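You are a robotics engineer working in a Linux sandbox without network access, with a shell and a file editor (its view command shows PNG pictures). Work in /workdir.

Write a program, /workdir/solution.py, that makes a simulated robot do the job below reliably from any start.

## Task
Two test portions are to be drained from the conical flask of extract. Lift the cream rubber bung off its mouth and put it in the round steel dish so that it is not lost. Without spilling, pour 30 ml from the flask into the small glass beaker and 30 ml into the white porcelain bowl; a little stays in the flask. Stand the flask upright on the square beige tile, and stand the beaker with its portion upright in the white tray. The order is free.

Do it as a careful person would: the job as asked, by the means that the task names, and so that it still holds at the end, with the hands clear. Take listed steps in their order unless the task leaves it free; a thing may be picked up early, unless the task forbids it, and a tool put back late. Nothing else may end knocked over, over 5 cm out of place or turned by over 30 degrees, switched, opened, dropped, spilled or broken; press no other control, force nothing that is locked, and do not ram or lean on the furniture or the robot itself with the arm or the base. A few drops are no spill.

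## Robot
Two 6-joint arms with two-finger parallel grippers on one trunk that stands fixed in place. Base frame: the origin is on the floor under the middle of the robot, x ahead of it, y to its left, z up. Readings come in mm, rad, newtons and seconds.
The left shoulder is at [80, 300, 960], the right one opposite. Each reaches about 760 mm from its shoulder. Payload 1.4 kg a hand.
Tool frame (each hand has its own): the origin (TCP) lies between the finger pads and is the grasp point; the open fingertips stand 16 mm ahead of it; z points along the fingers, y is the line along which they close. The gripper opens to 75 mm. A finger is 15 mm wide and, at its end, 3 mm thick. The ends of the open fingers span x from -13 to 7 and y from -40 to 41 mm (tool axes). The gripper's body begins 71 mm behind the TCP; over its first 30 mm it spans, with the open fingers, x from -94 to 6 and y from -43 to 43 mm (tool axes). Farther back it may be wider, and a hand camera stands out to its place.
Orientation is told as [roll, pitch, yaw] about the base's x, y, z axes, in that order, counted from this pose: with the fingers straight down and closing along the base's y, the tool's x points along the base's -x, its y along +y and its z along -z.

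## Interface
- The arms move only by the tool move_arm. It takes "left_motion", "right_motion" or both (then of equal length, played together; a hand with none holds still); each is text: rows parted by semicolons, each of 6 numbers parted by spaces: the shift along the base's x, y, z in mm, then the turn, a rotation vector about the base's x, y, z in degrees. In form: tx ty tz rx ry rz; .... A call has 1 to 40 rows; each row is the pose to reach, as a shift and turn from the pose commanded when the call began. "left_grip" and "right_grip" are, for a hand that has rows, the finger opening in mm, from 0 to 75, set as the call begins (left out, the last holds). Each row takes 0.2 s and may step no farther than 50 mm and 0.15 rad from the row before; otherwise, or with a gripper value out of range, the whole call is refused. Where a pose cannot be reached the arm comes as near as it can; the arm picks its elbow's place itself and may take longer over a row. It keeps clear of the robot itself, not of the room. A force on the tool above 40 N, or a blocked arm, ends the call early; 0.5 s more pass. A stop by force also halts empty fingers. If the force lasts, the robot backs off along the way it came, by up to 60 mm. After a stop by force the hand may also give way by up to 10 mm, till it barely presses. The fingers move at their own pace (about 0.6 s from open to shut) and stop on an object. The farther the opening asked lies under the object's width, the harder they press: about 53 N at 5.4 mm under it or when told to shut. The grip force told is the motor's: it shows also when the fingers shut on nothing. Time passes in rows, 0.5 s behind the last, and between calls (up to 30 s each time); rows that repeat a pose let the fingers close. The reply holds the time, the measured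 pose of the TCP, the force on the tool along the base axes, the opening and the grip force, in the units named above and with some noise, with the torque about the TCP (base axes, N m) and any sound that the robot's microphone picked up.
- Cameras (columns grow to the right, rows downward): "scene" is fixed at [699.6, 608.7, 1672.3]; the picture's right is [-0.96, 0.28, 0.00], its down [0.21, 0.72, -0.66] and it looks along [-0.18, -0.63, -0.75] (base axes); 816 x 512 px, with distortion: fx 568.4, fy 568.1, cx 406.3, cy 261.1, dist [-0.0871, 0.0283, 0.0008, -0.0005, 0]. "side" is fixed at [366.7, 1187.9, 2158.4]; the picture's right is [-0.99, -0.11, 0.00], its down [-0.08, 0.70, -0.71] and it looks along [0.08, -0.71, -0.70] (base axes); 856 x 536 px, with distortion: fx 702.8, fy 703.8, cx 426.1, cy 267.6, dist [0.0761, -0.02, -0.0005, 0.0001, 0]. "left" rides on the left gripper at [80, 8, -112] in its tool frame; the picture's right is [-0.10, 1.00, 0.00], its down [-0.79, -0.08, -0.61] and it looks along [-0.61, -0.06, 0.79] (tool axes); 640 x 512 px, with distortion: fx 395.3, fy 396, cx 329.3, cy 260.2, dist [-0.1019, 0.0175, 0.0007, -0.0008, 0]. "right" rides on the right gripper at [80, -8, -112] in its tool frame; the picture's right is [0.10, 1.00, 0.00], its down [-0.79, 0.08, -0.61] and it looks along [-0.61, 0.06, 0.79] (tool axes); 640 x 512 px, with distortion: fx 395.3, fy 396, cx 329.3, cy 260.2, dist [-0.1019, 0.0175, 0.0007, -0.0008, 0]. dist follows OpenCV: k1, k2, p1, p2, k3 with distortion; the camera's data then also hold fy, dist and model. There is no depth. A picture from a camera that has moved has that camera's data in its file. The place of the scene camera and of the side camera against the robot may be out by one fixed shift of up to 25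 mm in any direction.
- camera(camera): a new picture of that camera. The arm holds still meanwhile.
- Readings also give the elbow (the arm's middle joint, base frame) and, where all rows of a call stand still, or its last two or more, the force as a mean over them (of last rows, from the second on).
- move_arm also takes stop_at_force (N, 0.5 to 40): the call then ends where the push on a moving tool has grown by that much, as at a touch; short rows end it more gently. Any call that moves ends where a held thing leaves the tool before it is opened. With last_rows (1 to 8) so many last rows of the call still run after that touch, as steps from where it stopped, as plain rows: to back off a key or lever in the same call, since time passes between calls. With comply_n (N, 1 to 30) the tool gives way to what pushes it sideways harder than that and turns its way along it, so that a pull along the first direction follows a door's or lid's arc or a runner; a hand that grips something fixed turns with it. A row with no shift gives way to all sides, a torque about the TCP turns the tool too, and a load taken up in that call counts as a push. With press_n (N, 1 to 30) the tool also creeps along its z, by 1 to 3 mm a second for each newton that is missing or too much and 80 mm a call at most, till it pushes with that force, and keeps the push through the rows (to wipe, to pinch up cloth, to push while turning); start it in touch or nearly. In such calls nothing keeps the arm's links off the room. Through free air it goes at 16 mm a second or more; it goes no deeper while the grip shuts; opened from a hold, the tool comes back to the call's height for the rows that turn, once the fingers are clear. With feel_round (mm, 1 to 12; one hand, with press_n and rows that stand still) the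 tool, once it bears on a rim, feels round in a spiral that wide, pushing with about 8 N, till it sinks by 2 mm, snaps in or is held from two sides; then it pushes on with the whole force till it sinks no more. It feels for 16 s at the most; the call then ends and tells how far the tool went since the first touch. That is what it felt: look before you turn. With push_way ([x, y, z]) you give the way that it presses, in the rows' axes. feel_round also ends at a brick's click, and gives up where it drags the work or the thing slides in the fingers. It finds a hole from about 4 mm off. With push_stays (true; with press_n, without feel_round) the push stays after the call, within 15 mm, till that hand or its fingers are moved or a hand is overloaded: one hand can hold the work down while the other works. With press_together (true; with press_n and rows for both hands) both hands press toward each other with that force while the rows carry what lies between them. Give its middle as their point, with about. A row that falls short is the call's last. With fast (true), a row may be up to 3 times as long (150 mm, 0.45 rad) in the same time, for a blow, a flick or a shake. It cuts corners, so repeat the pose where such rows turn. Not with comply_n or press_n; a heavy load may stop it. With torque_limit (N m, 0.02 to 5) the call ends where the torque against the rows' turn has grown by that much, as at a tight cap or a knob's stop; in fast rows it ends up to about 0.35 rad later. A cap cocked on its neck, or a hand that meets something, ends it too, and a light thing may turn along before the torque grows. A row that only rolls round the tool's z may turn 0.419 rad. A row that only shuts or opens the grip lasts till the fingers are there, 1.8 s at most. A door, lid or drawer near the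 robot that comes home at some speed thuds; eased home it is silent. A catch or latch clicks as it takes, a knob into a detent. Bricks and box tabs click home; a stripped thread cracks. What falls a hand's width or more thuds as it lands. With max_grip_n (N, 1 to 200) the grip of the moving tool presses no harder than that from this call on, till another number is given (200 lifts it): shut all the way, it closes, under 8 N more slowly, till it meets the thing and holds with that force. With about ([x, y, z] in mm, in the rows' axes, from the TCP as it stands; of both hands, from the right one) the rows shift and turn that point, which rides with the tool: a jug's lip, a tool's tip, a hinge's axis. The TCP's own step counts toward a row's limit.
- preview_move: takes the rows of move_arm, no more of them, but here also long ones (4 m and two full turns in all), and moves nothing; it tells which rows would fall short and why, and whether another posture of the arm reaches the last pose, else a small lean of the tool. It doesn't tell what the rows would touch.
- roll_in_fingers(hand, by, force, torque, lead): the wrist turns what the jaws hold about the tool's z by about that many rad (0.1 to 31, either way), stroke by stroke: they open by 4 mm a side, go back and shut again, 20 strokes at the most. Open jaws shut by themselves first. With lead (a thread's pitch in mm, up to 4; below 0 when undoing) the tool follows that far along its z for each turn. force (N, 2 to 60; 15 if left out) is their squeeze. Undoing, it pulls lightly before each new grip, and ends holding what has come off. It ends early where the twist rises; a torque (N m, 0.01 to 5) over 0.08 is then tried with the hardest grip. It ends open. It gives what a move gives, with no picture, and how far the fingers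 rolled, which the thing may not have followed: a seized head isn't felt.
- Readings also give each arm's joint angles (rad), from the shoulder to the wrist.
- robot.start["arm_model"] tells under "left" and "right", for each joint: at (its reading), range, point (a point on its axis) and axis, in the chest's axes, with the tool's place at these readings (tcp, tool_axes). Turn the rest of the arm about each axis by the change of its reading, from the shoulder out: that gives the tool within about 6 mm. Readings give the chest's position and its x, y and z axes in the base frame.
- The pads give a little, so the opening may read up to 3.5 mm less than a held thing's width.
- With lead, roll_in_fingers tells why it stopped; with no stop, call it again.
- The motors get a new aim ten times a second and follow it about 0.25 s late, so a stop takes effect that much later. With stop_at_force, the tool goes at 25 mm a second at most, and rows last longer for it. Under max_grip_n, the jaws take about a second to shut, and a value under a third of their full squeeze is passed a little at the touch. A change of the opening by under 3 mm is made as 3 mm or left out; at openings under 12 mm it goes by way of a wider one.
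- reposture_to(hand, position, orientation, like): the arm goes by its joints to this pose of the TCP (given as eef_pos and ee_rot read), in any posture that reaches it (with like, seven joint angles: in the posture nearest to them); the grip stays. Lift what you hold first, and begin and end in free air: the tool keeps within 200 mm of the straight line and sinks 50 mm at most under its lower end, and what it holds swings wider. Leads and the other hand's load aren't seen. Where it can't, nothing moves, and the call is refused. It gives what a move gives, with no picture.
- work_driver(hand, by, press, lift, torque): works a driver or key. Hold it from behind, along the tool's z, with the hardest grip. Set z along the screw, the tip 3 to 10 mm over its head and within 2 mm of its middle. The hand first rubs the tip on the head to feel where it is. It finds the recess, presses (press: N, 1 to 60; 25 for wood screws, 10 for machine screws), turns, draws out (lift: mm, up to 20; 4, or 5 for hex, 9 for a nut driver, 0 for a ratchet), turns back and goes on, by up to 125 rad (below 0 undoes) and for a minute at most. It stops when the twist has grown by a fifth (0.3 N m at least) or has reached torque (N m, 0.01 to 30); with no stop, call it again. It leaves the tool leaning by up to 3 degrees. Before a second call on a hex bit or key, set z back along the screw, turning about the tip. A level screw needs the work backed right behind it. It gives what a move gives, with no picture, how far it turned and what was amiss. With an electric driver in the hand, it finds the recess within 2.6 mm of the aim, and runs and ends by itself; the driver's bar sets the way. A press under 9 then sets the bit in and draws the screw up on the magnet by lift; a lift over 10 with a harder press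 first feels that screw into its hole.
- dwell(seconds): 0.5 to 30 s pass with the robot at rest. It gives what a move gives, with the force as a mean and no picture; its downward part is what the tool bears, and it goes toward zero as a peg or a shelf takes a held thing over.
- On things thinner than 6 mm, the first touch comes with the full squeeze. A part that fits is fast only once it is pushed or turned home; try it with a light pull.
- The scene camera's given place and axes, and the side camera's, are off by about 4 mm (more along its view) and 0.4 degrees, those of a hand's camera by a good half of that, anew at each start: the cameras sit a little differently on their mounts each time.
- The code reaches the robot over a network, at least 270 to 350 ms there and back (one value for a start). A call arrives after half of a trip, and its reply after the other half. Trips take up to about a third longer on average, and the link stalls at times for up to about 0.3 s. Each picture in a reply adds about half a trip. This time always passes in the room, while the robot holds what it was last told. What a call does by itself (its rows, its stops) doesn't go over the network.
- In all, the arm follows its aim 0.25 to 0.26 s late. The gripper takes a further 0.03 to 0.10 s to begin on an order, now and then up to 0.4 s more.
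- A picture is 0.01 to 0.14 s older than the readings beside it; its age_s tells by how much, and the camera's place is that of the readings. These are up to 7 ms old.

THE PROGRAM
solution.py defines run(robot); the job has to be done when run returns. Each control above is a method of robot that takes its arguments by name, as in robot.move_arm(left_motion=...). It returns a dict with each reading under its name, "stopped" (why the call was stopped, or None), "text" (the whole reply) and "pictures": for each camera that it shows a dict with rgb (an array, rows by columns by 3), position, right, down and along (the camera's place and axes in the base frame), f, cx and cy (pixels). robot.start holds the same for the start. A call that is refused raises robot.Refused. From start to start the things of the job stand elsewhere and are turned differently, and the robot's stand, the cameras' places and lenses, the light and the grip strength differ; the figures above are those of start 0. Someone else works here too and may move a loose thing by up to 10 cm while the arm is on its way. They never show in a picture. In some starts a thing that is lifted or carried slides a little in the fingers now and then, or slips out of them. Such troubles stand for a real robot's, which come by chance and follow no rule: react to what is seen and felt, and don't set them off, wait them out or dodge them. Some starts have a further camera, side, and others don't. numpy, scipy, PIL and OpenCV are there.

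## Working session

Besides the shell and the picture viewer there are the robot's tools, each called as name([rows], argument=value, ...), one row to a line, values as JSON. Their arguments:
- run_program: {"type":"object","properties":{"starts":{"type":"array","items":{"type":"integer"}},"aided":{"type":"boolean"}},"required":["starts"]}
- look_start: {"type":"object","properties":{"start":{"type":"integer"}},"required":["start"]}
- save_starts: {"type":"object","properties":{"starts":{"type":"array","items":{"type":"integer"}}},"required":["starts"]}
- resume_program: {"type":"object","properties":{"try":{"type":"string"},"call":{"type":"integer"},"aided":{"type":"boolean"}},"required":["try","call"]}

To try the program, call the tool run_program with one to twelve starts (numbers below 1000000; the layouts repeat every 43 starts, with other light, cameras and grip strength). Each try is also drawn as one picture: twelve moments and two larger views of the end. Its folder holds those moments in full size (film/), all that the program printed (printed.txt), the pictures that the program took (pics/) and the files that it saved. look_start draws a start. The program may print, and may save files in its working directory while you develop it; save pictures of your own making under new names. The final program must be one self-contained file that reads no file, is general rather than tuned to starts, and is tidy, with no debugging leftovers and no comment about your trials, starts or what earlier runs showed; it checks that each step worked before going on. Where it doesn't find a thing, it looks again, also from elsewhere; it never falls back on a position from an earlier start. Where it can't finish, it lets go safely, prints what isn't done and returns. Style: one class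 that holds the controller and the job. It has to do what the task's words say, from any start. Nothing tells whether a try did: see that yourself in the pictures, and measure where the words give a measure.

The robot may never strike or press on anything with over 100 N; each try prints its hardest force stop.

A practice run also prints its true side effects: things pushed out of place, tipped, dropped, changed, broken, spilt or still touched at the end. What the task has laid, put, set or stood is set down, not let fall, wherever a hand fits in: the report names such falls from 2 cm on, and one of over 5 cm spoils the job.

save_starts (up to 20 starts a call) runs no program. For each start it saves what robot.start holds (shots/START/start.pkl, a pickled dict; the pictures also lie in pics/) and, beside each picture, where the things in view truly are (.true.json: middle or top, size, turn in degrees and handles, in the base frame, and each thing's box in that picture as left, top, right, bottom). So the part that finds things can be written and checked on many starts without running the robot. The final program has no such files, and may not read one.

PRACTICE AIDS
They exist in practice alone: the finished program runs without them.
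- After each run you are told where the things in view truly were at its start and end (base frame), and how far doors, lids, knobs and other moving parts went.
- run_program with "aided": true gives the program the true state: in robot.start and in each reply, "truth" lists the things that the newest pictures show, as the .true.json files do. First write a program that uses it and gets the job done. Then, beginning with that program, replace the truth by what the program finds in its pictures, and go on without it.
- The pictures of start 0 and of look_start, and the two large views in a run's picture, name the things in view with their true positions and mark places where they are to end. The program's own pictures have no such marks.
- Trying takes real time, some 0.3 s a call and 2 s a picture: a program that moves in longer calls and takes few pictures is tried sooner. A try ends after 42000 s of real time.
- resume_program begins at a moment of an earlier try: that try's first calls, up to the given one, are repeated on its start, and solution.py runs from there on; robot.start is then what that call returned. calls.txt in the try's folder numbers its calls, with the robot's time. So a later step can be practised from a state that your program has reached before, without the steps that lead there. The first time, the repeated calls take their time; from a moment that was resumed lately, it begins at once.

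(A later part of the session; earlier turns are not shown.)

run_program(starts=[3,15,25,27,31,35], aided=true)

```text
start 3: the program ran to its end; ended at 196 s after 84 calls; force stops 0; side effects: none; picture: runs/009_start3/film.png
truly, at the start (base frame, mm): rubber bung middle [682.0, -27.0, 939.0], turned 79.0 degrees; steel weighing dish middle [504.0, -148.0, 805.0], turned -171.0 degrees; conical flask middle [682.0, -26.0, 857.0], turned 79.0 degrees; small beaker middle [634.0, 81.0, 824.0], turned -107.0 degrees; evaporating dish middle [493.0, 4.0, 805.0], turned 69.0 degrees; cooling tile middle [691.0, -172.0, 794.0], turned 6.0 degrees; enamel tray middle [650.0, 220.0, 799.0], turned 0.0 degrees; moisture analyser power switch middle [676.0, 390.0, 833.0], turned to -0.0 degrees (shut 0.0, open 24.0); moisture analyser stop key middle [697.0, 395.0, 865.0], slid to -0.0 (shut 0.0, open 3.0); moisture analyser start key middle [720.0, 395.0, 865.0], slid to -0.0 (shut 0.0, open 3.0); weighing left drawer middle [625.0, 327.0, 576.0], slid to 0.0 (shut 0.0, open 360.0); weighing right drawer middle [625.0, -68.0, 576.0], slid to 0.0 (shut 0.0, open 360.0)
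truly, at the end (base frame, mm): rubber bung middle [682.0, -27.0, 939.0], turned 79.0 degrees; steel weighing dish middle [504.0, -148.0, 805.0], turned -171.0 degrees; conical flask middle [682.0, -26.0, 857.0], turned 79.0 degrees; small beaker middle [634.0, 81.0, 824.0], turned -107.0 degrees; evaporating dish middle [493.0, 4.0, 805.0], turned 69.0 degrees; cooling tile middle [691.0, -172.0, 794.0], turned 6.0 degrees; enamel tray middle [650.0, 220.0, 799.0], turned 0.0 degrees; moisture analyser stop key middle [697.0, 395.0, 865.0], slid to -0.0 (shut 0.0, open 3.0); moisture analyser power switch middle [676.0, 390.0, 833.0], turned to -0.0 degrees (shut 0.0, open 24.0); moisture analyser start key middle [720.0, 395.0, 865.0], slid to -0.0 (shut 0.0, open 3.0); moisture analyser lid middle [857.0, 450.0, 913.0], turned to -0.0 degrees (shut 0.0, open 85.0)
truly, parts that move: moisture analyser power switch turns from 0 (shut) to 24 (open) degrees: -0 at the start, -0 to -0 on the way, -0 at the end; moisture analyser stop key slides from 0 (shut) to 3 (open) mm: -0 at the start, -0 to -0 on the way, -0 at the end; moisture analyser start key slides from 0 (shut) to 3 (open) mm: -0 at the start, -0 to -0 on the way, -0 at the end; weighing left drawer slides from 0 (shut) to 360 (open) mm: 0 at the start, 0 to 0 on the way, 0 at the end; weighing right drawer slides from 0 (shut) to 360 (open) mm: 0 at the start, 0 to 0 on the way, 0 at the end; moisture analyser lid turns from 0 (shut) to 85 (open) degrees: -0 at the start, -0 to -0 on the way, -0 at the end
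3. ] err [-1.4 -2.   2.4] [-0.04 -0.26 -0.25] q [0.595, 0.304, 0.0, 1.662, 0.63, 1.515, -0.098] F [-3.0, -1.8, -0.3] w 75.0 0.0 None []
go right t 147.1 cmd [ 513.3  -57.5 1006. ] err [-0.3 -0.1  2.3] [ 0.08 -0.37 -0.09] q [0.443, 0.637, 0.0, 0.929, 1.021, 1.325, -0.382] F [-12.5, -3.8, -6.0] w 50.0 0.1 None []
go right t 153.6 cmd [ 314.4 -152.9  966. ] err [1.  0.8 2.5] [-0.16  0.17  0.21] q [0.424, -0.454, 0.0, 2.389, 0.415, 1.33, -0.232] F [2.4, 1.4, 1.2] w 33.0 0.1 None []
go right t 159.7 cmd [ 544.6 -226.1 1002.3] err [-0.7  3.5  2.2] [ 0.43 -0.39  0.32] q [0.129, 0.552, 0.0, 1.065, 0.997, 1.424, -0.239] F [-2.5, 0.3, -1.5] w 0.0 43.8 None []
go right t 165.2 cmd [ 330. -300. 1020.] err [1.1 0.9 0.8] [-0.08  0.14  0.44] q [0.002, -0.545, 0.0, 2.213, 0.691, 1.566, -0.005] F [1.3, 1.0, 3.1] w 75.0 0.2 None []
go left t 171.0 cmd [ 460.  300. 1020.] err [1.  0.1 2.9] [-0.03 -0.31  0.12] q [0.0, -0.279, 0.0, 2.618, -0.686, 1.573, 0.0] F [0.2, 0.2, 2.4] w 74.8 0.1 None []
go left t 172.8 cmd [ 460.  300. 1020.] err [1.  0.1 2.9] [-0.03 -0.31  0.12] q [0.0, -0.279, 0.0, 2.618, -0.686, 1.573, 0.0] F [0.0, 0.3, 1.3] w 74.8 0.1 None []
go left t 175.3 cmd [ 460.  300. 1020.] err [0.2 0.5 2.1] [-0.06 -0.31  0.12] q [0.0, -0.279, 0.0, 2.623, -0.691, 1.573, 0.002] F [0.3, 0.2, 1.1] w 51.8 0.0 None []
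go left t 177.8 cmd [ 460.  300. 1020.] err [0.3 0.5 2.3] [-0.06 -0.43  0.06] q [0.0, -0.279, 0.0, 2.623, -0.693, 1.573, 0.002] F [0.9, 0.2, 1.5] w 32.8 0.2 None []
go left t 180.3 cmd [ 460.  300. 1020.] err [1.1 0.5 2.6] [-0.06 -0.6   0.12] q [0.0, -0.276, 0.0, 2.625, -0.7, 1.573, 0.002] F [-0.7, -0.3, 2.6] w 0.0 44.1 None []
go right t 186.4 cmd [ 460. -300. 1020.] err [ 0.9 -0.   2.1] [-0.02 -0.03  0.  ] q [-0.002, -0.279, 0.0, 2.618, -0.682, 1.569, 0.0] F [3.4, -0.6, 2.2] w 75.0 0.0 None []
go right t 188.2 cmd [ 460. -300. 1020.] err [ 0.8 -0.3  1.9] [-0.02 -0.03  0.06] q [-0.002, -0.279, 0.0, 2.618, -0.682, 1.567, 0.0] F [1.5, -0.5, 1.7] w 75.0 0.1 None []
go right t 190.7 cmd [ 460. -300. 1020.] err [ 0.5 -0.4  1.6] [-0.02 -0.08  0.  ] q [-0.003, -0.279, 0.0, 2.62, -0.686, 1.567, 0.0] F [-0.1, -0.5, 2.4] w 51.9 0.0 None []
go right t 193.2 cmd [ 460. -300. 1020.] err [ 0.5 -0.1  1.7] [-0.02 -0.08  0.06] q [-0.002, -0.279, 0.0, 2.62, -0.686, 1.569, 0.0] F [0.6, -0.3, 1.5] w 33.0 0.1 None []
go right t 195.7 cmd [ 460. -300. 1020.] err [ 0.6 -0.4  1.6] [-0.02 -0.08  0.  ] q [-0.002, -0.278, 0.0, 2.62, -0.686, 1.567, 0.0] F [0.0, -0.3, 2.1] w 0.0 43.9 None []

start 15: the program ran to its end; ended at 183 s after 82 calls; force stops 0; side effects: none; picture: runs/009_start15/film.png
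truly, at the start (base frame, mm): rubber bung middle [690.0, 70.0, 939.0], turned -40.0 degrees; steel weighing dish middle [481.0, -187.0, 805.0], turned 154.0 degrees; conical flask middle [691.0, 69.0, 857.0], turned -40.0 degrees; small beaker middle [540.0, 133.0, 824.0], turned 97.0 degrees; evaporating dish middle [496.0, 11.0, 805.0], turned -68.0 degrees; cooling tile middle [668.0, -137.0, 794.0], turned -142.0 degrees; enamel tray middle [650.0, 270.0, 799.0], turned 0.0 degrees; moisture analyser power switch middle [676.0, 440.0, 833.0], turned to -0.0 degrees (shut 0.0, open 24.0); moisture analyser stop key middle [697.0, 445.0, 865.0], slid to -0.0 (shut 0.0, open 3.0); moisture analyser start key middle [720.0, 445.0, 865.0], slid to -0.0 (shut 0.0, open 3.0); weighing left drawer middle [625.0, 377.0, 576.0], slid to 0.0 (shut 0.0, open 360.0)
truly, at the end (base frame, mm): rubber bung middle [690.0, 70.0, 939.0], turned -40.0 degrees; steel weighing dish middle [481.0, -187.0, 805.0], turned 154.0 degrees; conical flask middle [691.0, 69.0, 857.0], turned -40.0 degrees; small beaker middle [540.0, 133.0, 824.0], turned 97.0 degrees; evaporating dish middle [496.0, 11.0, 805.0], turned -68.0 degrees; cooling tile middle [668.0, -137.0, 794.0], turned -142.0 degrees; enamel tray middle [650.0, 270.0, 799.0], turned 0.0 degrees; moisture analyser stop key middle [697.0, 445.0, 865.0], slid to -0.0 (shut 0.0, open 3.0); moisture analyser power switch middle [676.0, 440.0, 833.0], turned to -0.0 degrees (shut 0.0, open 24.0); moisture analyser start key middle [720.0, 445.0, 865.0], slid to -0.0 (shut 0.0, open 3.0); lab coat on a hanger middle [811.0, -504.0, 1045.0], turned 179.0 degrees
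truly, parts that move: moisture analyser power switch turns from 0 (shut) to 24 (open) degrees: -0 at the start, -0 to -0 on the way, -0 at the end; moisture analyser stop key slides from 0 (shut) to 3 (open) mm: -0 at the start, -0 to -0 on the way, -0 at the end; moisture analyser start key slides from 0 (shut) to 3 (open) mm: -0 at the start, -0 to -0 on the way, -0 at the end; weighing left drawer slides from 0 (shut) to 360 (open) mm: 0 at the start, 0 to 0 on the way, 0 at the end; moisture analyser lid turns from 0 (shut) to 85 (open) degrees: -0 at the start, -0 to -0 on the way, -0 at the end; weighing right drawer slides from 0 (shut) to 360 (open) mm: 0 at the start, 0 to 0 on the way, 0 at the end
3.1  2.3 -1.7] [-0.08  0.05 -0.43] q [0.457, 0.281, 0.0, 1.304, 1.168, 1.356, -0.478] F [3.9, 2.5, 2.3] w 75.0 0.1 None []
go right t 135.5 cmd [ 384.8   47.3 1011.2] err [-0.7 -1.   0.2] [0.05 0.46 0.19] q [0.737, 0.279, 0.0, 1.522, 0.689, 1.567, 1.051] F [2.5, 1.9, 2.0] w 50.0 0.1 None []
go right t 142.2 cmd [ 596.4 -183.1  940.8] err [-0.5 -0.3  4.2] [ 0.08 -0.82 -0.32] q [0.175, 0.864, 0.0, 0.775, 1.007, 1.333, -0.424] F [-9.0, -0.7, -2.3] w 33.1 0.1 None []
go right t 145.9 cmd [ 574.7 -186.5  929.5] err [-1.  -0.1 -6.7] [-0.3   0.98  0.57] q [0.168, 0.611, 0.0, 1.337, 0.576, 1.326, -0.323] F [6.2, 0.6, 0.0] w 0.0 39.4 None []
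go right t 151.4 cmd [ 330. -300. 1020.] err [1.6 1.  1.6] [ 0.   -0.32  0.52] q [0.0, -0.55, 0.0, 2.215, 0.686, 1.564, -0.007] F [1.8, 0.2, 1.8] w 74.9 0.0 None []
go left t 157.2 cmd [ 460.  300. 1020.] err [-0.2 -0.4  2.6] [ 0.07 -0.03 -0.12] q [0.0, -0.286, 0.0, 2.62, -0.677, 1.569, -0.002] F [-1.5, -0.2, 1.3] w 74.9 0.1 None []
go left t 159.1 cmd [ 460.  300. 1020.] err [-0.2 -0.4  2.6] [ 0.08 -0.03 -0.12] q [0.0, -0.286, 0.0, 2.62, -0.677, 1.569, -0.002] F [-0.9, -0.2, 1.7] w 74.9 0.2 None []
go left t 161.6 cmd [ 460.  300. 1020.] err [ 0.1 -0.6  2.4] [ 0.08 -0.14 -0.12] q [0.002, -0.283, 0.0, 2.62, -0.681, 1.569, -0.002] F [0.1, -0.1, 2.1] w 51.9 0.0 None []
go left t 164.1 cmd [ 460.  300. 1020.] err [-0.2 -0.3  2.1] [ 0.07 -0.14 -0.23] q [0.0, -0.283, 0.0, 2.621, -0.681, 1.569, -0.002] F [1.2, 0.7, 1.6] w 32.9 0.2 None []
go left t 166.6 cmd [ 460.  300. 1020.] err [-0.2 -0.5  2. ] [ 0.07 -0.03 -0.23] q [0.002, -0.283, 0.0, 2.621, -0.681, 1.569, -0.002] F [0.5, -0.8, 1.7] w 0.0 39.4 None []
go right t 172.7 cmd [ 460. -300. 1020.] err [0.6 0.4 3.2] [ 0.14 -0.2   0.22] q [0.0, -0.281, 0.0, 2.618, -0.682, 1.567, 0.002] F [-0.3, -0.4, 4.3] w 74.9 0.2 None []
go right t 174.5 cmd [ 460. -300. 1020.] err [0.5 0.3 3.3] [ 0.12 -0.2   0.05] q [0.0, -0.281, 0.0, 2.618, -0.682, 1.567, 0.002] F [1.3, 0.7, 2.0] w 74.9 0.1 None []
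go right t 177.0 cmd [ 460. -300. 1020.] err [0.4 0.  2.8] [ 0.12 -0.31  0.11] q [-0.002, -0.281, 0.0, 2.621, -0.689, 1.567, 0.002] F [-0.4, 0.3, 1.2] w 51.9 0.0 None []
go right t 179.5 cmd [ 460. -300. 1020.] err [0.4 0.2 2.4] [ 0.11 -0.2   0.05] q [-0.002, -0.281, 0.0, 2.621, -0.688, 1.567, 0.002] F [-0.9, -0.4, 1.3] w 32.9 0.0 None []
go right t 182.0 cmd [ 460. -300. 1020.] err [0.4 0.3 2.4] [ 0.11 -0.2   0.05] q [0.0, -0.281, 0.0, 2.621, -0.688, 1.567, 0.002] F [-1.0, 0.4, 0.0] w 0.0 39.6 None []

start 25: the program ran to its end; ended at 144 s after 62 calls; force stops 0; side effects: none; picture: runs/009_start25/film.png
truly, at the start (base frame, mm): rubber bung middle [806.0, 106.0, 939.0], turned -140.0 degrees; steel weighing dish middle [538.0, -151.0, 805.0], turned 63.0 degrees; conical flask middle [805.0, 105.0, 857.0], turned -139.0 degrees; small beaker middle [693.0, 122.0, 824.0], turned 179.0 degrees; evaporating dish middle [552.0, 32.0, 805.0], turned -52.0 degrees; cooling tile middle [792.0, -206.0, 794.0], turned 1.0 degrees; enamel tray middle [640.0, 279.0, 799.0], turned -176.0 degrees; moisture analyser power switch middle [726.0, 440.0, 833.0], turned to -0.0 degrees (shut 0.0, open 24.0); moisture analyser stop key middle [747.0, 445.0, 865.0], slid to -0.0 (shut 0.0, open 3.0); moisture analyser start key middle [770.0, 445.0, 865.0], slid to -0.0 (shut 0.0, open 3.0); weighing left drawer middle [675.0, 377.0, 576.0], slid to 0.0 (shut 0.0, open 360.0)
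truly, at the end (base frame, mm): rubber bung middle [806.0, 106.0, 939.0], turned -140.0 degrees; steel weighing dish middle [538.0, -151.0, 805.0], turned 63.0 degrees; conical flask middle [805.0, 105.0, 857.0], turned -139.0 degrees; small beaker middle [693.0, 122.0, 824.0], turned 179.0 degrees; evaporating dish middle [552.0, 32.0, 805.0], turned -52.0 degrees; cooling tile middle [792.0, -206.0, 794.0], turned 1.0 degrees; enamel tray middle [640.0, 279.0, 799.0], turned -176.0 degrees; moisture analyser power switch middle [726.0, 440.0, 833.0], turned to -0.0 degrees (shut 0.0, open 24.0); moisture analyser stop key middle [747.0, 445.0, 865.0], slid to -0.0 (shut 0.0, open 3.0); moisture analyser start key middle [770.0, 445.0, 865.0], slid to -0.0 (shut 0.0, open 3.0)
truly, parts that move: moisture analyser power switch turns from 0 (shut) to 24 (open) degrees: -0 at the start, -0 to -0 on the way, -0 at the end; moisture analyser stop key slides from 0 (shut) to 3 (open) mm: -0 at the start, -0 to -0 on the way, -0 at the end; moisture analyser start key slides from 0 (shut) to 3 (open) mm: -0 at the start, -0 to -0 on the way, -0 at the end; weighing left drawer slides from 0 (shut) to 360 (open) mm: 0 at the start, 0 to 0 on the way, 0 at the end; moisture analyser lid turns from 0 (shut) to 85 (open) degrees: -0 at the start, -0 to -0 on the way, -0 at the end; weighing right drawer slides from 0 (shut) to 360 (open) mm: 0 at the start, 0 to 0 on the way, 0 at the end
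rr [ 0.9  1.4 -2.1] [-0.49  0.21  0.27] q [0.164, -0.105, 0.0, 2.311, 0.157, 0.965, 0.52] F [3.0, 1.1, 0.0] w 75.0 0.1 None []
go right t 96.8 cmd [426.1 -45.6 935.7] err [-1.1 -0.4  1.8] [ 0.66  0.2  -0.33] q [0.606, 0.187, 0.0, 1.944, 0.237, 1.569, 0.014] F [-3.3, -2.7, -1.1] w 50.0 0.1 None []
go right t 101.7 cmd [ 629.4 -253.8  958.8] err [-0.1  1.1  5. ] [-0.09 -0.66 -0.53] q [0.047, 0.723, 0.0, 1.03, 0.674, 1.391, -0.209] F [-6.0, 0.1, -0.8] w 33.0 0.2 None []
go right t 105.5 cmd [459.9 -71.4 976.7] err [ 4.9  1.  -2.8] [-0.1  -0.04 -0.64] q [0.469, 0.414, 0.0, 1.398, 0.796, 1.351, -0.358] F [4.4, 2.7, 1.0] w 0.0 41.5 None []
go right t 110.5 cmd [ 330. -300. 1020.] err [-0.8  1.  -0.6] [-0.08  0.42  0.38] q [0.002, -0.55, 0.0, 2.217, 0.696, 1.567, -0.005] F [1.6, 1.0, 2.1] w 75.0 0.1 None []
go left t 116.2 cmd [ 460.  300. 1020.] err [0.  0.  2.4] [0.35 0.08 0.16] q [0.003, -0.284, 0.0, 2.618, -0.675, 1.578, -0.005] F [0.0, 0.3, 2.0] w 75.0 0.0 None []
go left t 118.1 cmd [ 460.  300. 1020.] err [0.  0.  2.4] [0.35 0.08 0.16] q [0.003, -0.284, 0.0, 2.618, -0.675, 1.578, -0.005] F [1.1, 0.7, 1.8] w 75.0 0.1 None []
go left t 120.7 cmd [ 460.  300. 1020.] err [0.  0.5 2.4] [0.11 0.09 0.22] q [0.002, -0.284, 0.0, 2.618, -0.674, 1.576, -0.002] F [-0.7, 0.5, 1.2] w 52.1 0.0 None []
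go left t 123.4 cmd [ 460.  300. 1020.] err [0.  0.  2.4] [0.14 0.09 0.28] q [0.003, -0.284, 0.0, 2.618, -0.675, 1.578, -0.002] F [-1.2, 1.2, 2.3] w 33.0 0.1 None []
go left t 126.1 cmd [ 460.  300. 1020.] err [0.  0.3 2.4] [0.14 0.09 0.28] q [0.002, -0.284, 0.0, 2.618, -0.675, 1.578, -0.002] F [0.2, -0.4, 2.4] w 0.0 41.2 None []
go right t 132.7 cmd [ 460. -300. 1020.] err [ 0.1 -0.   2.3] [-0.09 -0.08 -0.23] q [0.003, -0.283, 0.0, 2.621, -0.682, 1.578, -0.002] F [0.3, 0.5, 1.8] w 75.0 0.0 None []
go right t 134.6 cmd [ 460. -300. 1020.] err [ 0.1 -0.   2.3] [-0.09 -0.08 -0.23] q [0.003, -0.283, 0.0, 2.621, -0.682, 1.578, -0.002] F [0.2, -0.6, 2.1] w 75.0 0.1 None []
go right t 137.4 cmd [ 460. -300. 1020.] err [ 0.3 -0.   2.2] [-0.08 -0.31 -0.23] q [0.003, -0.281, 0.0, 2.623, -0.688, 1.578, -0.002] F [1.1, -0.1, 1.4] w 51.9 0.1 None []
go right t 140.2 cmd [ 460. -300. 1020.] err [ 0.2 -0.2  1.8] [-0.08 -0.08 -0.34] q [0.002, -0.281, 0.0, 2.623, -0.686, 1.576, 0.0] F [0.1, 0.1, 1.0] w 33.0 0.0 None []
go right t 142.9 cmd [ 460. -300. 1020.] err [ 0.1 -0.3  2. ] [-0.09 -0.31 -0.34] q [0.002, -0.281, 0.0, 2.623, -0.689, 1.578, -0.002] F [1.5, -0.1, 1.5] w 0.0 41.6 None []

start 27: the program ran to its end; ended at 205 s after 77 calls; force stops 0; side effects: none; picture: runs/009_start27/film.png
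truly, at the start (base frame, mm): rubber bung middle [644.0, -75.0, 939.0], turned 43.0 degrees; steel weighing dish middle [475.0, -328.0, 805.0], turned 87.0 degrees; conical flask middle [645.0, -74.0, 857.0], turned 44.0 degrees; small beaker middle [506.0, 11.0, 824.0], turned -167.0 degrees; evaporating dish middle [492.0, -85.0, 805.0], turned -99.0 degrees; cooling tile middle [644.0, -233.0, 794.0], turned 79.0 degrees; enamel tray middle [650.0, 170.0, 799.0], turned 0.0 degrees; moisture analyser power switch middle [676.0, 340.0, 833.0], turned to -0.0 degrees (shut 0.0, open 24.0); moisture analyser stop key middle [697.0, 345.0, 865.0], slid to -0.0 (shut 0.0, open 3.0); moisture analyser start key middle [720.0, 345.0, 865.0], slid to -0.0 (shut 0.0, open 3.0); weighing left drawer middle [625.0, 277.0, 576.0], slid to 0.0 (shut 0.0, open 360.0); field soil clod middle [581.0, 650.0, 801.0], turned 10.0 degrees; moisture tin middle [580.0, 650.0, 802.0], turned -90.0 degrees; weighing right drawer middle [625.0, -118.0, 576.0], slid to 0.0 (shut 0.0, open 360.0)
truly, at the end (base frame, mm): rubber bung middle [644.0, -75.0, 939.0], turned 43.0 degrees; steel weighing dish middle [475.0, -328.0, 805.0], turned 87.0 degrees; conical flask middle [645.0, -74.0, 857.0], turned 44.0 degrees; small beaker middle [506.0, 11.0, 824.0], turned -167.0 degrees; evaporating dish middle [492.0, -85.0, 805.0], turned -99.0 degrees; cooling tile middle [644.0, -233.0, 794.0], turned 79.0 degrees; enamel tray middle [650.0, 170.0, 799.0], turned 0.0 degrees; moisture analyser stop key middle [697.0, 345.0, 865.0], slid to -0.0 (shut 0.0, open 3.0); moisture analyser power switch middle [676.0, 340.0, 833.0], turned to -0.0 degrees (shut 0.0, open 24.0); moisture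 analyser start key middle [720.0, 345.0, 865.0], slid to -0.0 (shut 0.0, open 3.0); moisture analyser lid middle [857.0, 400.0, 913.0], turned to -0.0 degrees (shut 0.0, open 85.0); field soil clod middle [581.0, 650.0, 801.0], turned 10.0 degrees; moisture tin middle [580.0, 650.0, 802.0], turned -90.0 degrees
truly, parts that move: moisture analyser power switch turns from 0 (shut) to 24 (open) degrees: -0 at the start, -0 to -0 on the way, -0 at the end; moisture analyser stop key slides from 0 (shut) to 3 (open) mm: -0 at the start, -0 to -0 on the way, -0 at the end; moisture analyser start key slides from 0 (shut) to 3 (open) mm: -0 at the start, -0 to -0 on the way, -0 at the end; weighing left drawer slides from 0 (shut) to 360 (open) mm: 0 at the start, 0 to 0 on the way, 0 at the end; weighing right drawer slides from 0 (shut) to 360 (open) mm: 0 at the start, 0 to 0 on the way, 0 at the end; moisture analyser lid turns from 0 (shut) to 85 (open) degrees: -0 at the start, -0 to -0 on the way, -0 at the end
] err [-0.9 -0.9 -4.4] [ 0.29  0.89 -0.31] q [0.195, -0.049, 0.0, 2.026, 0.634, 1.185, -0.545] F [0.7, 0.4, -2.1] w 50.0 0.1 None []
go right t 159.1 cmd [ 288.7 -217.9  920.9] err [0.1 0.3 0.1] [-0.04  0.29 -0.01] q [0.773, -0.698, 0.0, 2.798, 0.449, 2.449, 1.845] F [1.5, 0.9, 1.2] w 33.0 0.1 None []
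go right t 160.4 cmd [ 288.5 -220.3  922.1] err [-0.   0.8  0.6] [-0.11  0.45  0.21] q [0.787, -0.714, 0.0, 2.813, 0.447, 2.477, 1.901] F [1.6, 0.8, 1.9] w 33.0 0.1 None []
go right t 166.4 cmd [ 518.6 -267.1  988.4] err [-1.2  0.3  1. ] [-0.13 -0.29 -0.32] q [-0.141, 0.271, 0.0, 1.695, 0.586, 1.213, 1.257] F [-4.3, 1.8, -2.2] w 0.0 43.1 None []
go right t 172.4 cmd [ 330. -300. 1020.] err [2.8 0.1 2.9] [ 0.44 -0.72 -0.35] q [-0.002, -0.55, 0.0, 2.213, 0.681, 1.569, 0.009] F [1.8, -0.3, 1.9] w 74.4 0.0 None []
go left t 178.3 cmd [ 460.  300. 1020.] err [-0.1  0.4  3. ] [ 0.09 -0.14  0.11] q [0.0, -0.284, 0.0, 2.62, -0.677, 1.574, -0.002] F [0.2, -0.2, 2.0] w 75.0 0.2 None []
go left t 180.3 cmd [ 460.  300. 1020.] err [-0.1  0.4  3. ] [ 0.09 -0.14  0.11] q [0.0, -0.284, 0.0, 2.62, -0.677, 1.574, -0.002] F [0.0, -0.6, 2.5] w 75.0 0.0 None []
go left t 182.9 cmd [ 460.  300. 1020.] err [0.4 0.4 3.2] [ 0.13 -0.31  0.22] q [0.0, -0.283, 0.0, 2.62, -0.684, 1.574, -0.002] F [0.4, 0.4, 2.8] w 52.0 0.0 None []
go left t 185.6 cmd [ 460.  300. 1020.] err [0.4 0.6 2.8] [-0.02 -0.31  0.12] q [0.0, -0.281, 0.0, 2.62, -0.686, 1.573, 0.0] F [-0.2, -0.1, 1.6] w 33.0 0.1 None []
go left t 188.2 cmd [ 460.  300. 1020.] err [ 0.5 -0.1  3.2] [ 0.   -0.48 -0.  ] q [0.002, -0.281, 0.0, 2.621, -0.693, 1.574, 0.0] F [0.9, 0.8, 1.3] w 0.0 43.5 None []
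go right t 194.6 cmd [ 460. -300. 1020.] err [ 0.2 -0.4  3.2] [ 0.02 -0.31 -0.23] q [0.0, -0.283, 0.0, 2.621, -0.684, 1.574, 0.0] F [-0.6, -0.6, 2.0] w 74.4 0.1 None []
go right t 196.5 cmd [ 460. -300. 1020.] err [ 0.1 -0.4  3.2] [ 0.02 -0.31 -0.23] q [0.0, -0.283, 0.0, 2.621, -0.684, 1.574, 0.0] F [0.2, -0.7, 1.4] w 74.4 0.0 None []
go right t 199.2 cmd [ 460. -300. 1020.] err [-0.2 -0.4  3. ] [ 0.02 -0.37 -0.17] q [0.0, -0.283, 0.0, 2.623, -0.689, 1.574, 0.0] F [0.4, -0.4, 2.0] w 51.6 0.1 None []
go right t 201.8 cmd [ 460. -300. 1020.] err [-0.5 -0.4  2.6] [ 0.02 -0.37 -0.17] q [0.0, -0.283, 0.0, 2.627, -0.693, 1.574, 0.0] F [0.6, -0.2, 2.3] w 32.4 0.1 None []
go right t 204.5 cmd [ 460. -300. 1020.] err [-0.5 -0.8  1.5] [ 0.07 -0.2  -0.17] q [-0.002, -0.283, 0.0, 2.627, -0.689, 1.573, 0.002] F [-0.4, 0.3, 0.5] w 0.0 44.0 None []

start 31: the program ran to its end; ended at 222 s after 84 calls; force stops 0; side effects: none; picture: runs/009_start31/film.png
truly, at the start (base frame, mm): rubber bung middle [733.0, 137.0, 939.0], turned -111.0 degrees; steel weighing dish middle [515.0, -14.0, 805.0], turned -75.0 degrees; conical flask middle [733.0, 136.0, 857.0], turned -111.0 degrees; small beaker middle [482.0, 289.0, 824.0], turned -32.0 degrees; evaporating dish middle [480.0, 179.0, 805.0], turned 103.0 degrees; cooling tile middle [707.0, -41.0, 794.0], turned -40.0 degrees; enamel tray middle [738.0, 390.0, 799.0], turned 2.0 degrees; moisture analyser power switch middle [676.0, 590.0, 833.0], turned to -0.0 degrees (shut 0.0, open 24.0); moisture analyser stop key middle [697.0, 595.0, 865.0], slid to -0.0 (shut 0.0, open 3.0); weighing right drawer middle [625.0, 132.0, 576.0], slid to 0.0 (shut 0.0, open 360.0); moisture analyser start key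 middle [720.0, 595.0, 865.0], slid to -0.0 (shut 0.0, open 3.0); weighing left drawer middle [625.0, 527.0, 576.0], slid to 0.0 (shut 0.0, open 360.0)
truly, at the end (base frame, mm): rubber bung middle [733.0, 137.0, 939.0], turned -111.0 degrees; steel weighing dish middle [515.0, -14.0, 805.0], turned -75.0 degrees; conical flask middle [733.0, 136.0, 857.0], turned -111.0 degrees; small beaker middle [482.0, 289.0, 824.0], turned -32.0 degrees; evaporating dish middle [480.0, 179.0, 805.0], turned 103.0 degrees; cooling tile middle [707.0, -41.0, 794.0], turned -40.0 degrees; enamel tray middle [738.0, 390.0, 799.0], turned 2.0 degrees; moisture analyser power switch middle [676.0, 590.0, 833.0], turned to -0.0 degrees (shut 0.0, open 24.0); moisture analyser stop key middle [697.0, 595.0, 865.0], slid to -0.0 (shut 0.0, open 3.0); lab coat on a hanger middle [811.0, -354.0, 1045.0], turned 179.0 degrees; moisture analyser start key middle [720.0, 595.0, 865.0], slid to -0.0 (shut 0.0, open 3.0); lab coat on a hanger middle [811.0, -439.0, 1045.0], turned 178.0 degrees
truly, parts that move: moisture analyser power switch turns from 0 (shut) to 24 (open) degrees: -0 at the start, -0 to -0 on the way, -0 at the end; moisture analyser stop key slides from 0 (shut) to 3 (open) mm: -0 at the start, -0 to -0 on the way, -0 at the end; weighing right drawer slides from 0 (shut) to 360 (open) mm: 0 at the start, 0 to 0 on the way, 0 at the end; moisture analyser start key slides from 0 (shut) to 3 (open) mm: -0 at the start, -0 to -0 on the way, -0 at the end; weighing left drawer slides from 0 (shut) to 360 (open) mm: 0 at the start, 0 to 0 on the way, 0 at the end; moisture analyser lid turns from 0 (shut) to 85 (open) degrees: -0 at the start, -0 to -0 on the way, -0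 at the end
3.1 963. ] err [ 1.4 -2.1 -5.5] [-0.84  0.45 -0.37] q [0.66, 0.506, 0.0, 1.527, 0.363, 1.065, 0.569] F [4.0, 1.6, -0.3] w 75.0 0.1 None []
go right t 169.3 cmd [ 540.  -137.7 1022.9] err [-1.6  1.8  1.7] [ 0.5  -0.35 -0.09] q [0.3, 0.62, 0.0, 0.888, 1.072, 1.424, -0.218] F [-5.9, -1.0, -3.1] w 50.1 0.0 None []
go right t 175.2 cmd [397.5 -70.  930. ] err [ 0.3 -1.2 -1.8] [-0.33  0.6   0.08] q [0.618, 0.086, 0.0, 2.08, 0.239, 1.646, 0.084] F [2.0, 2.1, 0.4] w 33.0 0.1 None []
go right t 182.7 cmd [ 573.4 -123.6 1007.5] err [-2.3  2.5  3. ] [ 0.5  -0.4  -0.06] q [0.44, 0.466, 0.0, 1.346, 0.67, 1.644, -1.642] F [-4.9, -1.7, -2.0] w 0.0 45.1 None []
go right t 189.9 cmd [ 330. -300. 1020.] err [3.  1.5 3.3] [-0.28 -0.6   0.29] q [0.009, -0.546, 0.0, 2.21, 0.684, 1.576, -0.002] F [2.6, 0.3, 1.4] w 74.6 0.1 None []
go left t 195.7 cmd [ 460.  300. 1020.] err [0.2 0.7 2.3] [ 0.15 -0.32 -0.01] q [-0.002, -0.281, 0.0, 2.621, -0.688, 1.569, -0.003] F [-1.0, 1.4, -0.5] w 75.0 0.0 None []
go left t 197.6 cmd [ 460.  300. 1020.] err [0.2 0.6 2.3] [ 0.16 -0.32 -0.01] q [-0.002, -0.281, 0.0, 2.621, -0.688, 1.569, -0.003] F [0.1, 0.4, -0.5] w 75.0 0.1 None []
go left t 200.3 cmd [ 460.  300. 1020.] err [0.2 0.2 2.3] [ 0.19 -0.32 -0.12] q [0.0, -0.281, 0.0, 2.621, -0.688, 1.571, -0.003] F [-0.6, 0.8, 0.8] w 52.0 0.1 None []
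go left t 202.9 cmd [ 460.  300. 1020.] err [0.2 0.6 2.2] [ 0.2  -0.32 -0.01] q [-0.002, -0.281, 0.0, 2.621, -0.688, 1.569, -0.003] F [-1.6, 0.6, 0.5] w 33.0 0.0 None []
go left t 205.6 cmd [ 460.  300. 1020.] err [0.2 0.2 2.2] [ 0.2  -0.32 -0.01] q [0.0, -0.281, 0.0, 2.621, -0.688, 1.571, -0.003] F [-0.7, 0.0, 0.6] w 0.0 44.6 None []
go right t 211.8 cmd [ 460. -300. 1020.] err [0.2 0.9 2.5] [0.12 0.03 0.05] q [0.003, -0.283, 0.0, 2.618, -0.677, 1.573, 0.002] F [0.3, 1.0, 1.7] w 74.6 0.1 None []
go right t 213.7 cmd [ 460. -300. 1020.] err [0.1 0.9 2.5] [0.12 0.03 0.05] q [0.003, -0.284, 0.0, 2.62, -0.677, 1.573, 0.002] F [-1.2, 0.9, 1.9] w 74.6 0.0 None []
go right t 216.4 cmd [ 460. -300. 1020.] err [0.1 0.8 2.5] [ 0.14 -0.03  0.11] q [0.002, -0.284, 0.0, 2.618, -0.677, 1.573, 0.002] F [0.5, 0.4, 0.8] w 51.6 0.0 None []
go right t 219.0 cmd [ 460. -300. 1020.] err [0.1 0.8 2.5] [ 0.14 -0.03  0.11] q [0.002, -0.284, 0.0, 2.62, -0.677, 1.573, 0.002] F [-1.2, 1.0, 2.0] w 32.6 0.0 None []
go right t 221.7 cmd [ 460. -300. 1020.] err [0.1 0.8 2.5] [ 0.14 -0.03  0.11] q [0.002, -0.284, 0.0, 2.62, -0.677, 1.573, 0.002] F [-0.4, 0.9, 1.5] w 0.0 45.1 None []

start 35: the program ran to its end; ended at 211 s after 84 calls; force stops 0; side effects: none; picture: runs/009_start35/film.png
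truly, at the start (base frame, mm): rubber bung middle [750.0, 52.0, 939.0], turned -8.0 degrees; steel weighing dish middle [535.0, -204.0, 805.0], turned 48.0 degrees; conical flask middle [751.0, 52.0, 857.0], turned -8.0 degrees; small beaker middle [646.0, 106.0, 824.0], turned 127.0 degrees; evaporating dish middle [623.0, -14.0, 805.0], turned 12.0 degrees; cooling tile middle [727.0, -180.0, 794.0], turned 167.0 degrees; enamel tray middle [595.0, 298.0, 799.0], turned 94.0 degrees; moisture analyser power switch middle [726.0, 390.0, 833.0], turned to -0.0 degrees (shut 0.0, open 24.0); moisture analyser stop key middle [747.0, 395.0, 865.0], slid to -0.0 (shut 0.0, open 3.0); moisture analyser start key middle [770.0, 395.0, 865.0], slid to -0.0 (shut 0.0, open 3.0); weighing left drawer middle [675.0, 327.0, 576.0], slid to 0.0 (shut 0.0, open 360.0)
truly, at the end (base frame, mm): rubber bung middle [750.0, 52.0, 939.0], turned -8.0 degrees; steel weighing dish middle [535.0, -204.0, 805.0], turned 48.0 degrees; conical flask middle [751.0, 52.0, 857.0], turned -8.0 degrees; small beaker middle [646.0, 106.0, 824.0], turned 127.0 degrees; evaporating dish middle [623.0, -14.0, 805.0], turned 12.0 degrees; cooling tile middle [727.0, -180.0, 794.0], turned 167.0 degrees; enamel tray middle [595.0, 298.0, 799.0], turned 94.0 degrees; moisture analyser power switch middle [726.0, 390.0, 833.0], turned to -0.0 degrees (shut 0.0, open 24.0); moisture analyser stop key middle [747.0, 395.0, 865.0], slid to -0.0 (shut 0.0, open 3.0); moisture analyser start key middle [770.0, 395.0, 865.0], slid to -0.0 (shut 0.0, open 3.0)
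truly, parts that move: moisture analyser power switch turns from 0 (shut) to 24 (open) degrees: -0 at the start, -0 to -0 on the way, -0 at the end; moisture analyser stop key slides from 0 (shut) to 3 (open) mm: -0 at the start, -0 to -0 on the way, -0 at the end; moisture analyser start key slides from 0 (shut) to 3 (open) mm: -0 at the start, -0 to -0 on the way, -0 at the end; weighing left drawer slides from 0 (shut) to 360 (open) mm: 0 at the start, 0 to 0 on the way, 0 at the end; moisture analyser lid turns from 0 (shut) to 85 (open) degrees: -0 at the start, -0 to -0 on the way, -0 at the end; weighing right drawer slides from 0 (shut) to 360 (open) mm: 0 at the start, 0 to 0 on the way, 0 at the end
[ 0.26  0.16 -0.37] q [0.384, 0.349, 0.0, 1.489, 0.67, 1.894, -1.332] F [-6.3, -3.4, -2.8] w 75.1 0.0 None []
go right t 163.1 cmd [ 445.4 -114.7  994.7] err [ 1.4 -2.2 -3.1] [-0.82  0.47 -0.18] q [0.426, 0.169, 0.0, 1.688, 0.63, 1.501, -0.103] F [3.7, 1.2, 1.3] w 50.0 0.0 None []
go right t 165.6 cmd [ 467.5 -106.4 1005. ] err [-1.3 -0.9  1.6] [ 0.05 -0.42 -0.29] q [0.426, 0.307, 0.0, 1.429, 0.812, 1.491, -0.124] F [-4.6, -2.4, -2.4] w 32.9 0.1 None []
go right t 172.7 cmd [ 391.6 -270.1  949.7] err [ 0.6  1.5 -1.2] [ 0.15  0.25 -0.23] q [0.194, -0.412, 0.0, 2.609, 0.124, 1.513, -1.792] F [3.9, 0.3, -0.3] w 0.0 39.1 None []
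go right t 180.4 cmd [ 330. -300. 1020.] err [-0.1  1.4 -3.2] [-0.21  0.42  0.72] q [0.005, -0.548, 0.0, 2.227, 0.684, 1.569, -0.007] F [0.1, 1.2, -2.4] w 75.1 0.0 None []
go left t 186.0 cmd [ 460.  300. 1020.] err [ 0.1 -0.9  2.7] [ 0.06 -0.2  -0.  ] q [0.003, -0.284, 0.0, 2.62, -0.681, 1.573, 0.0] F [0.1, 0.3, 1.5] w 74.9 0.1 None []
go left t 187.8 cmd [ 460.  300. 1020.] err [ 0.1 -0.9  2.7] [ 0.06 -0.2  -0.12] q [0.003, -0.284, 0.0, 2.62, -0.681, 1.573, 0.0] F [-0.2, -0.3, 1.9] w 74.9 0.0 None []
go left t 190.3 cmd [ 460.  300. 1020.] err [-0.1 -0.4  3. ] [ 0.07 -0.31 -0.  ] q [0.002, -0.283, 0.0, 2.621, -0.686, 1.573, -0.002] F [0.9, -0.2, 2.4] w 51.8 0.1 None []
go left t 192.8 cmd [ 460.  300. 1020.] err [-0.1 -0.5  3. ] [-0.02 -0.26  0.  ] q [0.002, -0.283, 0.0, 2.621, -0.684, 1.573, 0.0] F [-1.0, -0.9, 1.5] w 32.8 0.0 None []
go left t 195.3 cmd [ 460.  300. 1020.] err [ 0.4 -0.4  3.5] [ 0.01 -0.6  -0.  ] q [0.002, -0.281, 0.0, 2.623, -0.695, 1.573, 0.0] F [0.1, 1.4, 2.1] w 0.0 39.6 None []
go right t 201.3 cmd [ 460. -300. 1020.] err [0.2 0.7 3.6] [ 0.08 -0.03  0.34] q [-0.002, -0.286, 0.0, 2.615, -0.67, 1.566, 0.002] F [-0.1, 0.6, 3.4] w 75.1 0.0 None []
go right t 203.2 cmd [ 460. -300. 1020.] err [0.2 0.7 3.6] [ 0.08 -0.03  0.34] q [-0.002, -0.286, 0.0, 2.615, -0.67, 1.566, 0.002] F [-0.9, 1.4, 3.2] w 75.1 0.1 None []
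go right t 205.8 cmd [ 460. -300. 1020.] err [0.  0.5 3. ] [ 0.04 -0.2  -0.06] q [0.003, -0.286, 0.0, 2.62, -0.681, 1.576, 0.002] F [-0.7, -0.7, 2.5] w 52.0 0.1 None []
go right t 208.3 cmd [ 460. -300. 1020.] err [0.4 0.5 3.5] [ 0.04 -0.37 -0.  ] q [0.003, -0.284, 0.0, 2.621, -0.686, 1.576, 0.002] F [-0.3, -0.8, 1.9] w 32.9 0.0 None []
go right t 210.9 cmd [ 460. -300. 1020.] err [-0.3 -0.2  2.3] [ 0.03 -0.08 -0.17] q [0.002, -0.284, 0.0, 2.621, -0.681, 1.574, 0.002] F [-1.4, 0.6, 0.1] w 0.0 39.6 None []
```

```bash
cd /workdir; ls -l --time-style=full-iso runs/009*/log.pkl | cut -c25-; grep -c reach runs/009*/printed.txt; head -3 runs/009_start3/printed.txt | cut -c1-200
```

```text
 237491 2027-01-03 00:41:47.404682519 +0000 runs/009_start15/log.pkl
 162969 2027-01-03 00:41:01.762549034 +0000 runs/009_start25/log.pkl
 237057 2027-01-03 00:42:42.790889831 +0000 runs/009_start27/log.pkl
 254175 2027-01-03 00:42:31.798553339 +0000 runs/009_start3/log.pkl
 219603 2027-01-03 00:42:38.171236287 +0000 runs/009_start31/log.pkl
 226136 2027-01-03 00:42:20.069079403 +0000 runs/009_start35/log.pkl
runs/009_start15/printed.txt:0
runs/009_start25/printed.txt:0
runs/009_start27/printed.txt:0
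runs/009_start3/printed.txt:0
runs/009_start31/printed.txt:0
runs/009_start35/printed.txt:0
go left t 4.3 cmd [ 330.  300. 1020.] err [ 0.8  0.2 -0.1] [-0.    0.48 -0.  ] q [-0.003, -0.541, 0.0, 2.21, 0.695, 1.567, -0.002] F [1.6, -0.3, 2.1] w 75.0 0.0 None []
go right t 8.8 cmd [ 330. -300. 1020.] err [ 0.3 -0.7  0.7] [-0.08  0.31  0.09] q [-0.003, -0.546, 0.0, 2.211, 0.696, 1.567, -0.005] F [1.4, 0.9, 2.0] w 75.0 0.1 None []
go left t 14.7 cmd [506.5 184.5 933.2] err [-2.2  3.2 -0.8] [0.26 0.29 0.49] q [0.138, 0.281, 0.0, 1.845, 0.304, 1.155, -0.436] F [-4.4, 0.8, 0.1] w 75.0 0.1 None []
```

```bash
cd /workdir; ls; ls tools runs; wc -l tools/*.py; cat tools/mk.sh; cat tools/dog.py
```

```text
pics
runs
shots
solution.py
start0
tools
view
runs:
003_start0
004_start0
005_start0
006_start0
007_start0
008_start15
008_start25
008_start27
008_start3
008_start31
008_start35
009_start15
009_start25
009_start27
009_start3
009_start31
009_start35

tools:
crop.py
dog.py
e_cal.py
e_grasp.py
exp2.py
exp3.py
exp_base.py
fit0.py
kin.py
list.py
mk.sh
mock0.py
mont.py
vis0.py
   10 tools/crop.py
    8 tools/dog.py
   31 tools/e_cal.py
   27 tools/e_grasp.py
   37 tools/exp2.py
   33 tools/exp3.py
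   62 tools/exp_base.py
  101 tools/fit0.py
   36 tools/kin.py
   14 tools/list.py
   24 tools/mock0.py
   15 tools/mont.py
   30 tools/vis0.py
  428 total
cd /workdir; (cat tools/kin.py tools/vis0.py tools/fit0.py tools/exp_base.py tools/exp2.py tools/exp3.py $1; echo "LIMIT=$2"; cat tools/dog.py) | grep -v '^from kin\|^from vis0' > solution.py
def run(robot):
    import signal,threading,os,sys
    def boom(*a): raise RuntimeError('watchdog')
    try: signal.signal(signal.SIGALRM,boom); signal.alarm(LIMIT)
    except Exception as e: print('no alarm',e)
    t=threading.Timer(LIMIT+60,lambda:os._exit(1)); t.daemon=True; t.start()
    try: main(robot)
    finally: t.cancel()
```

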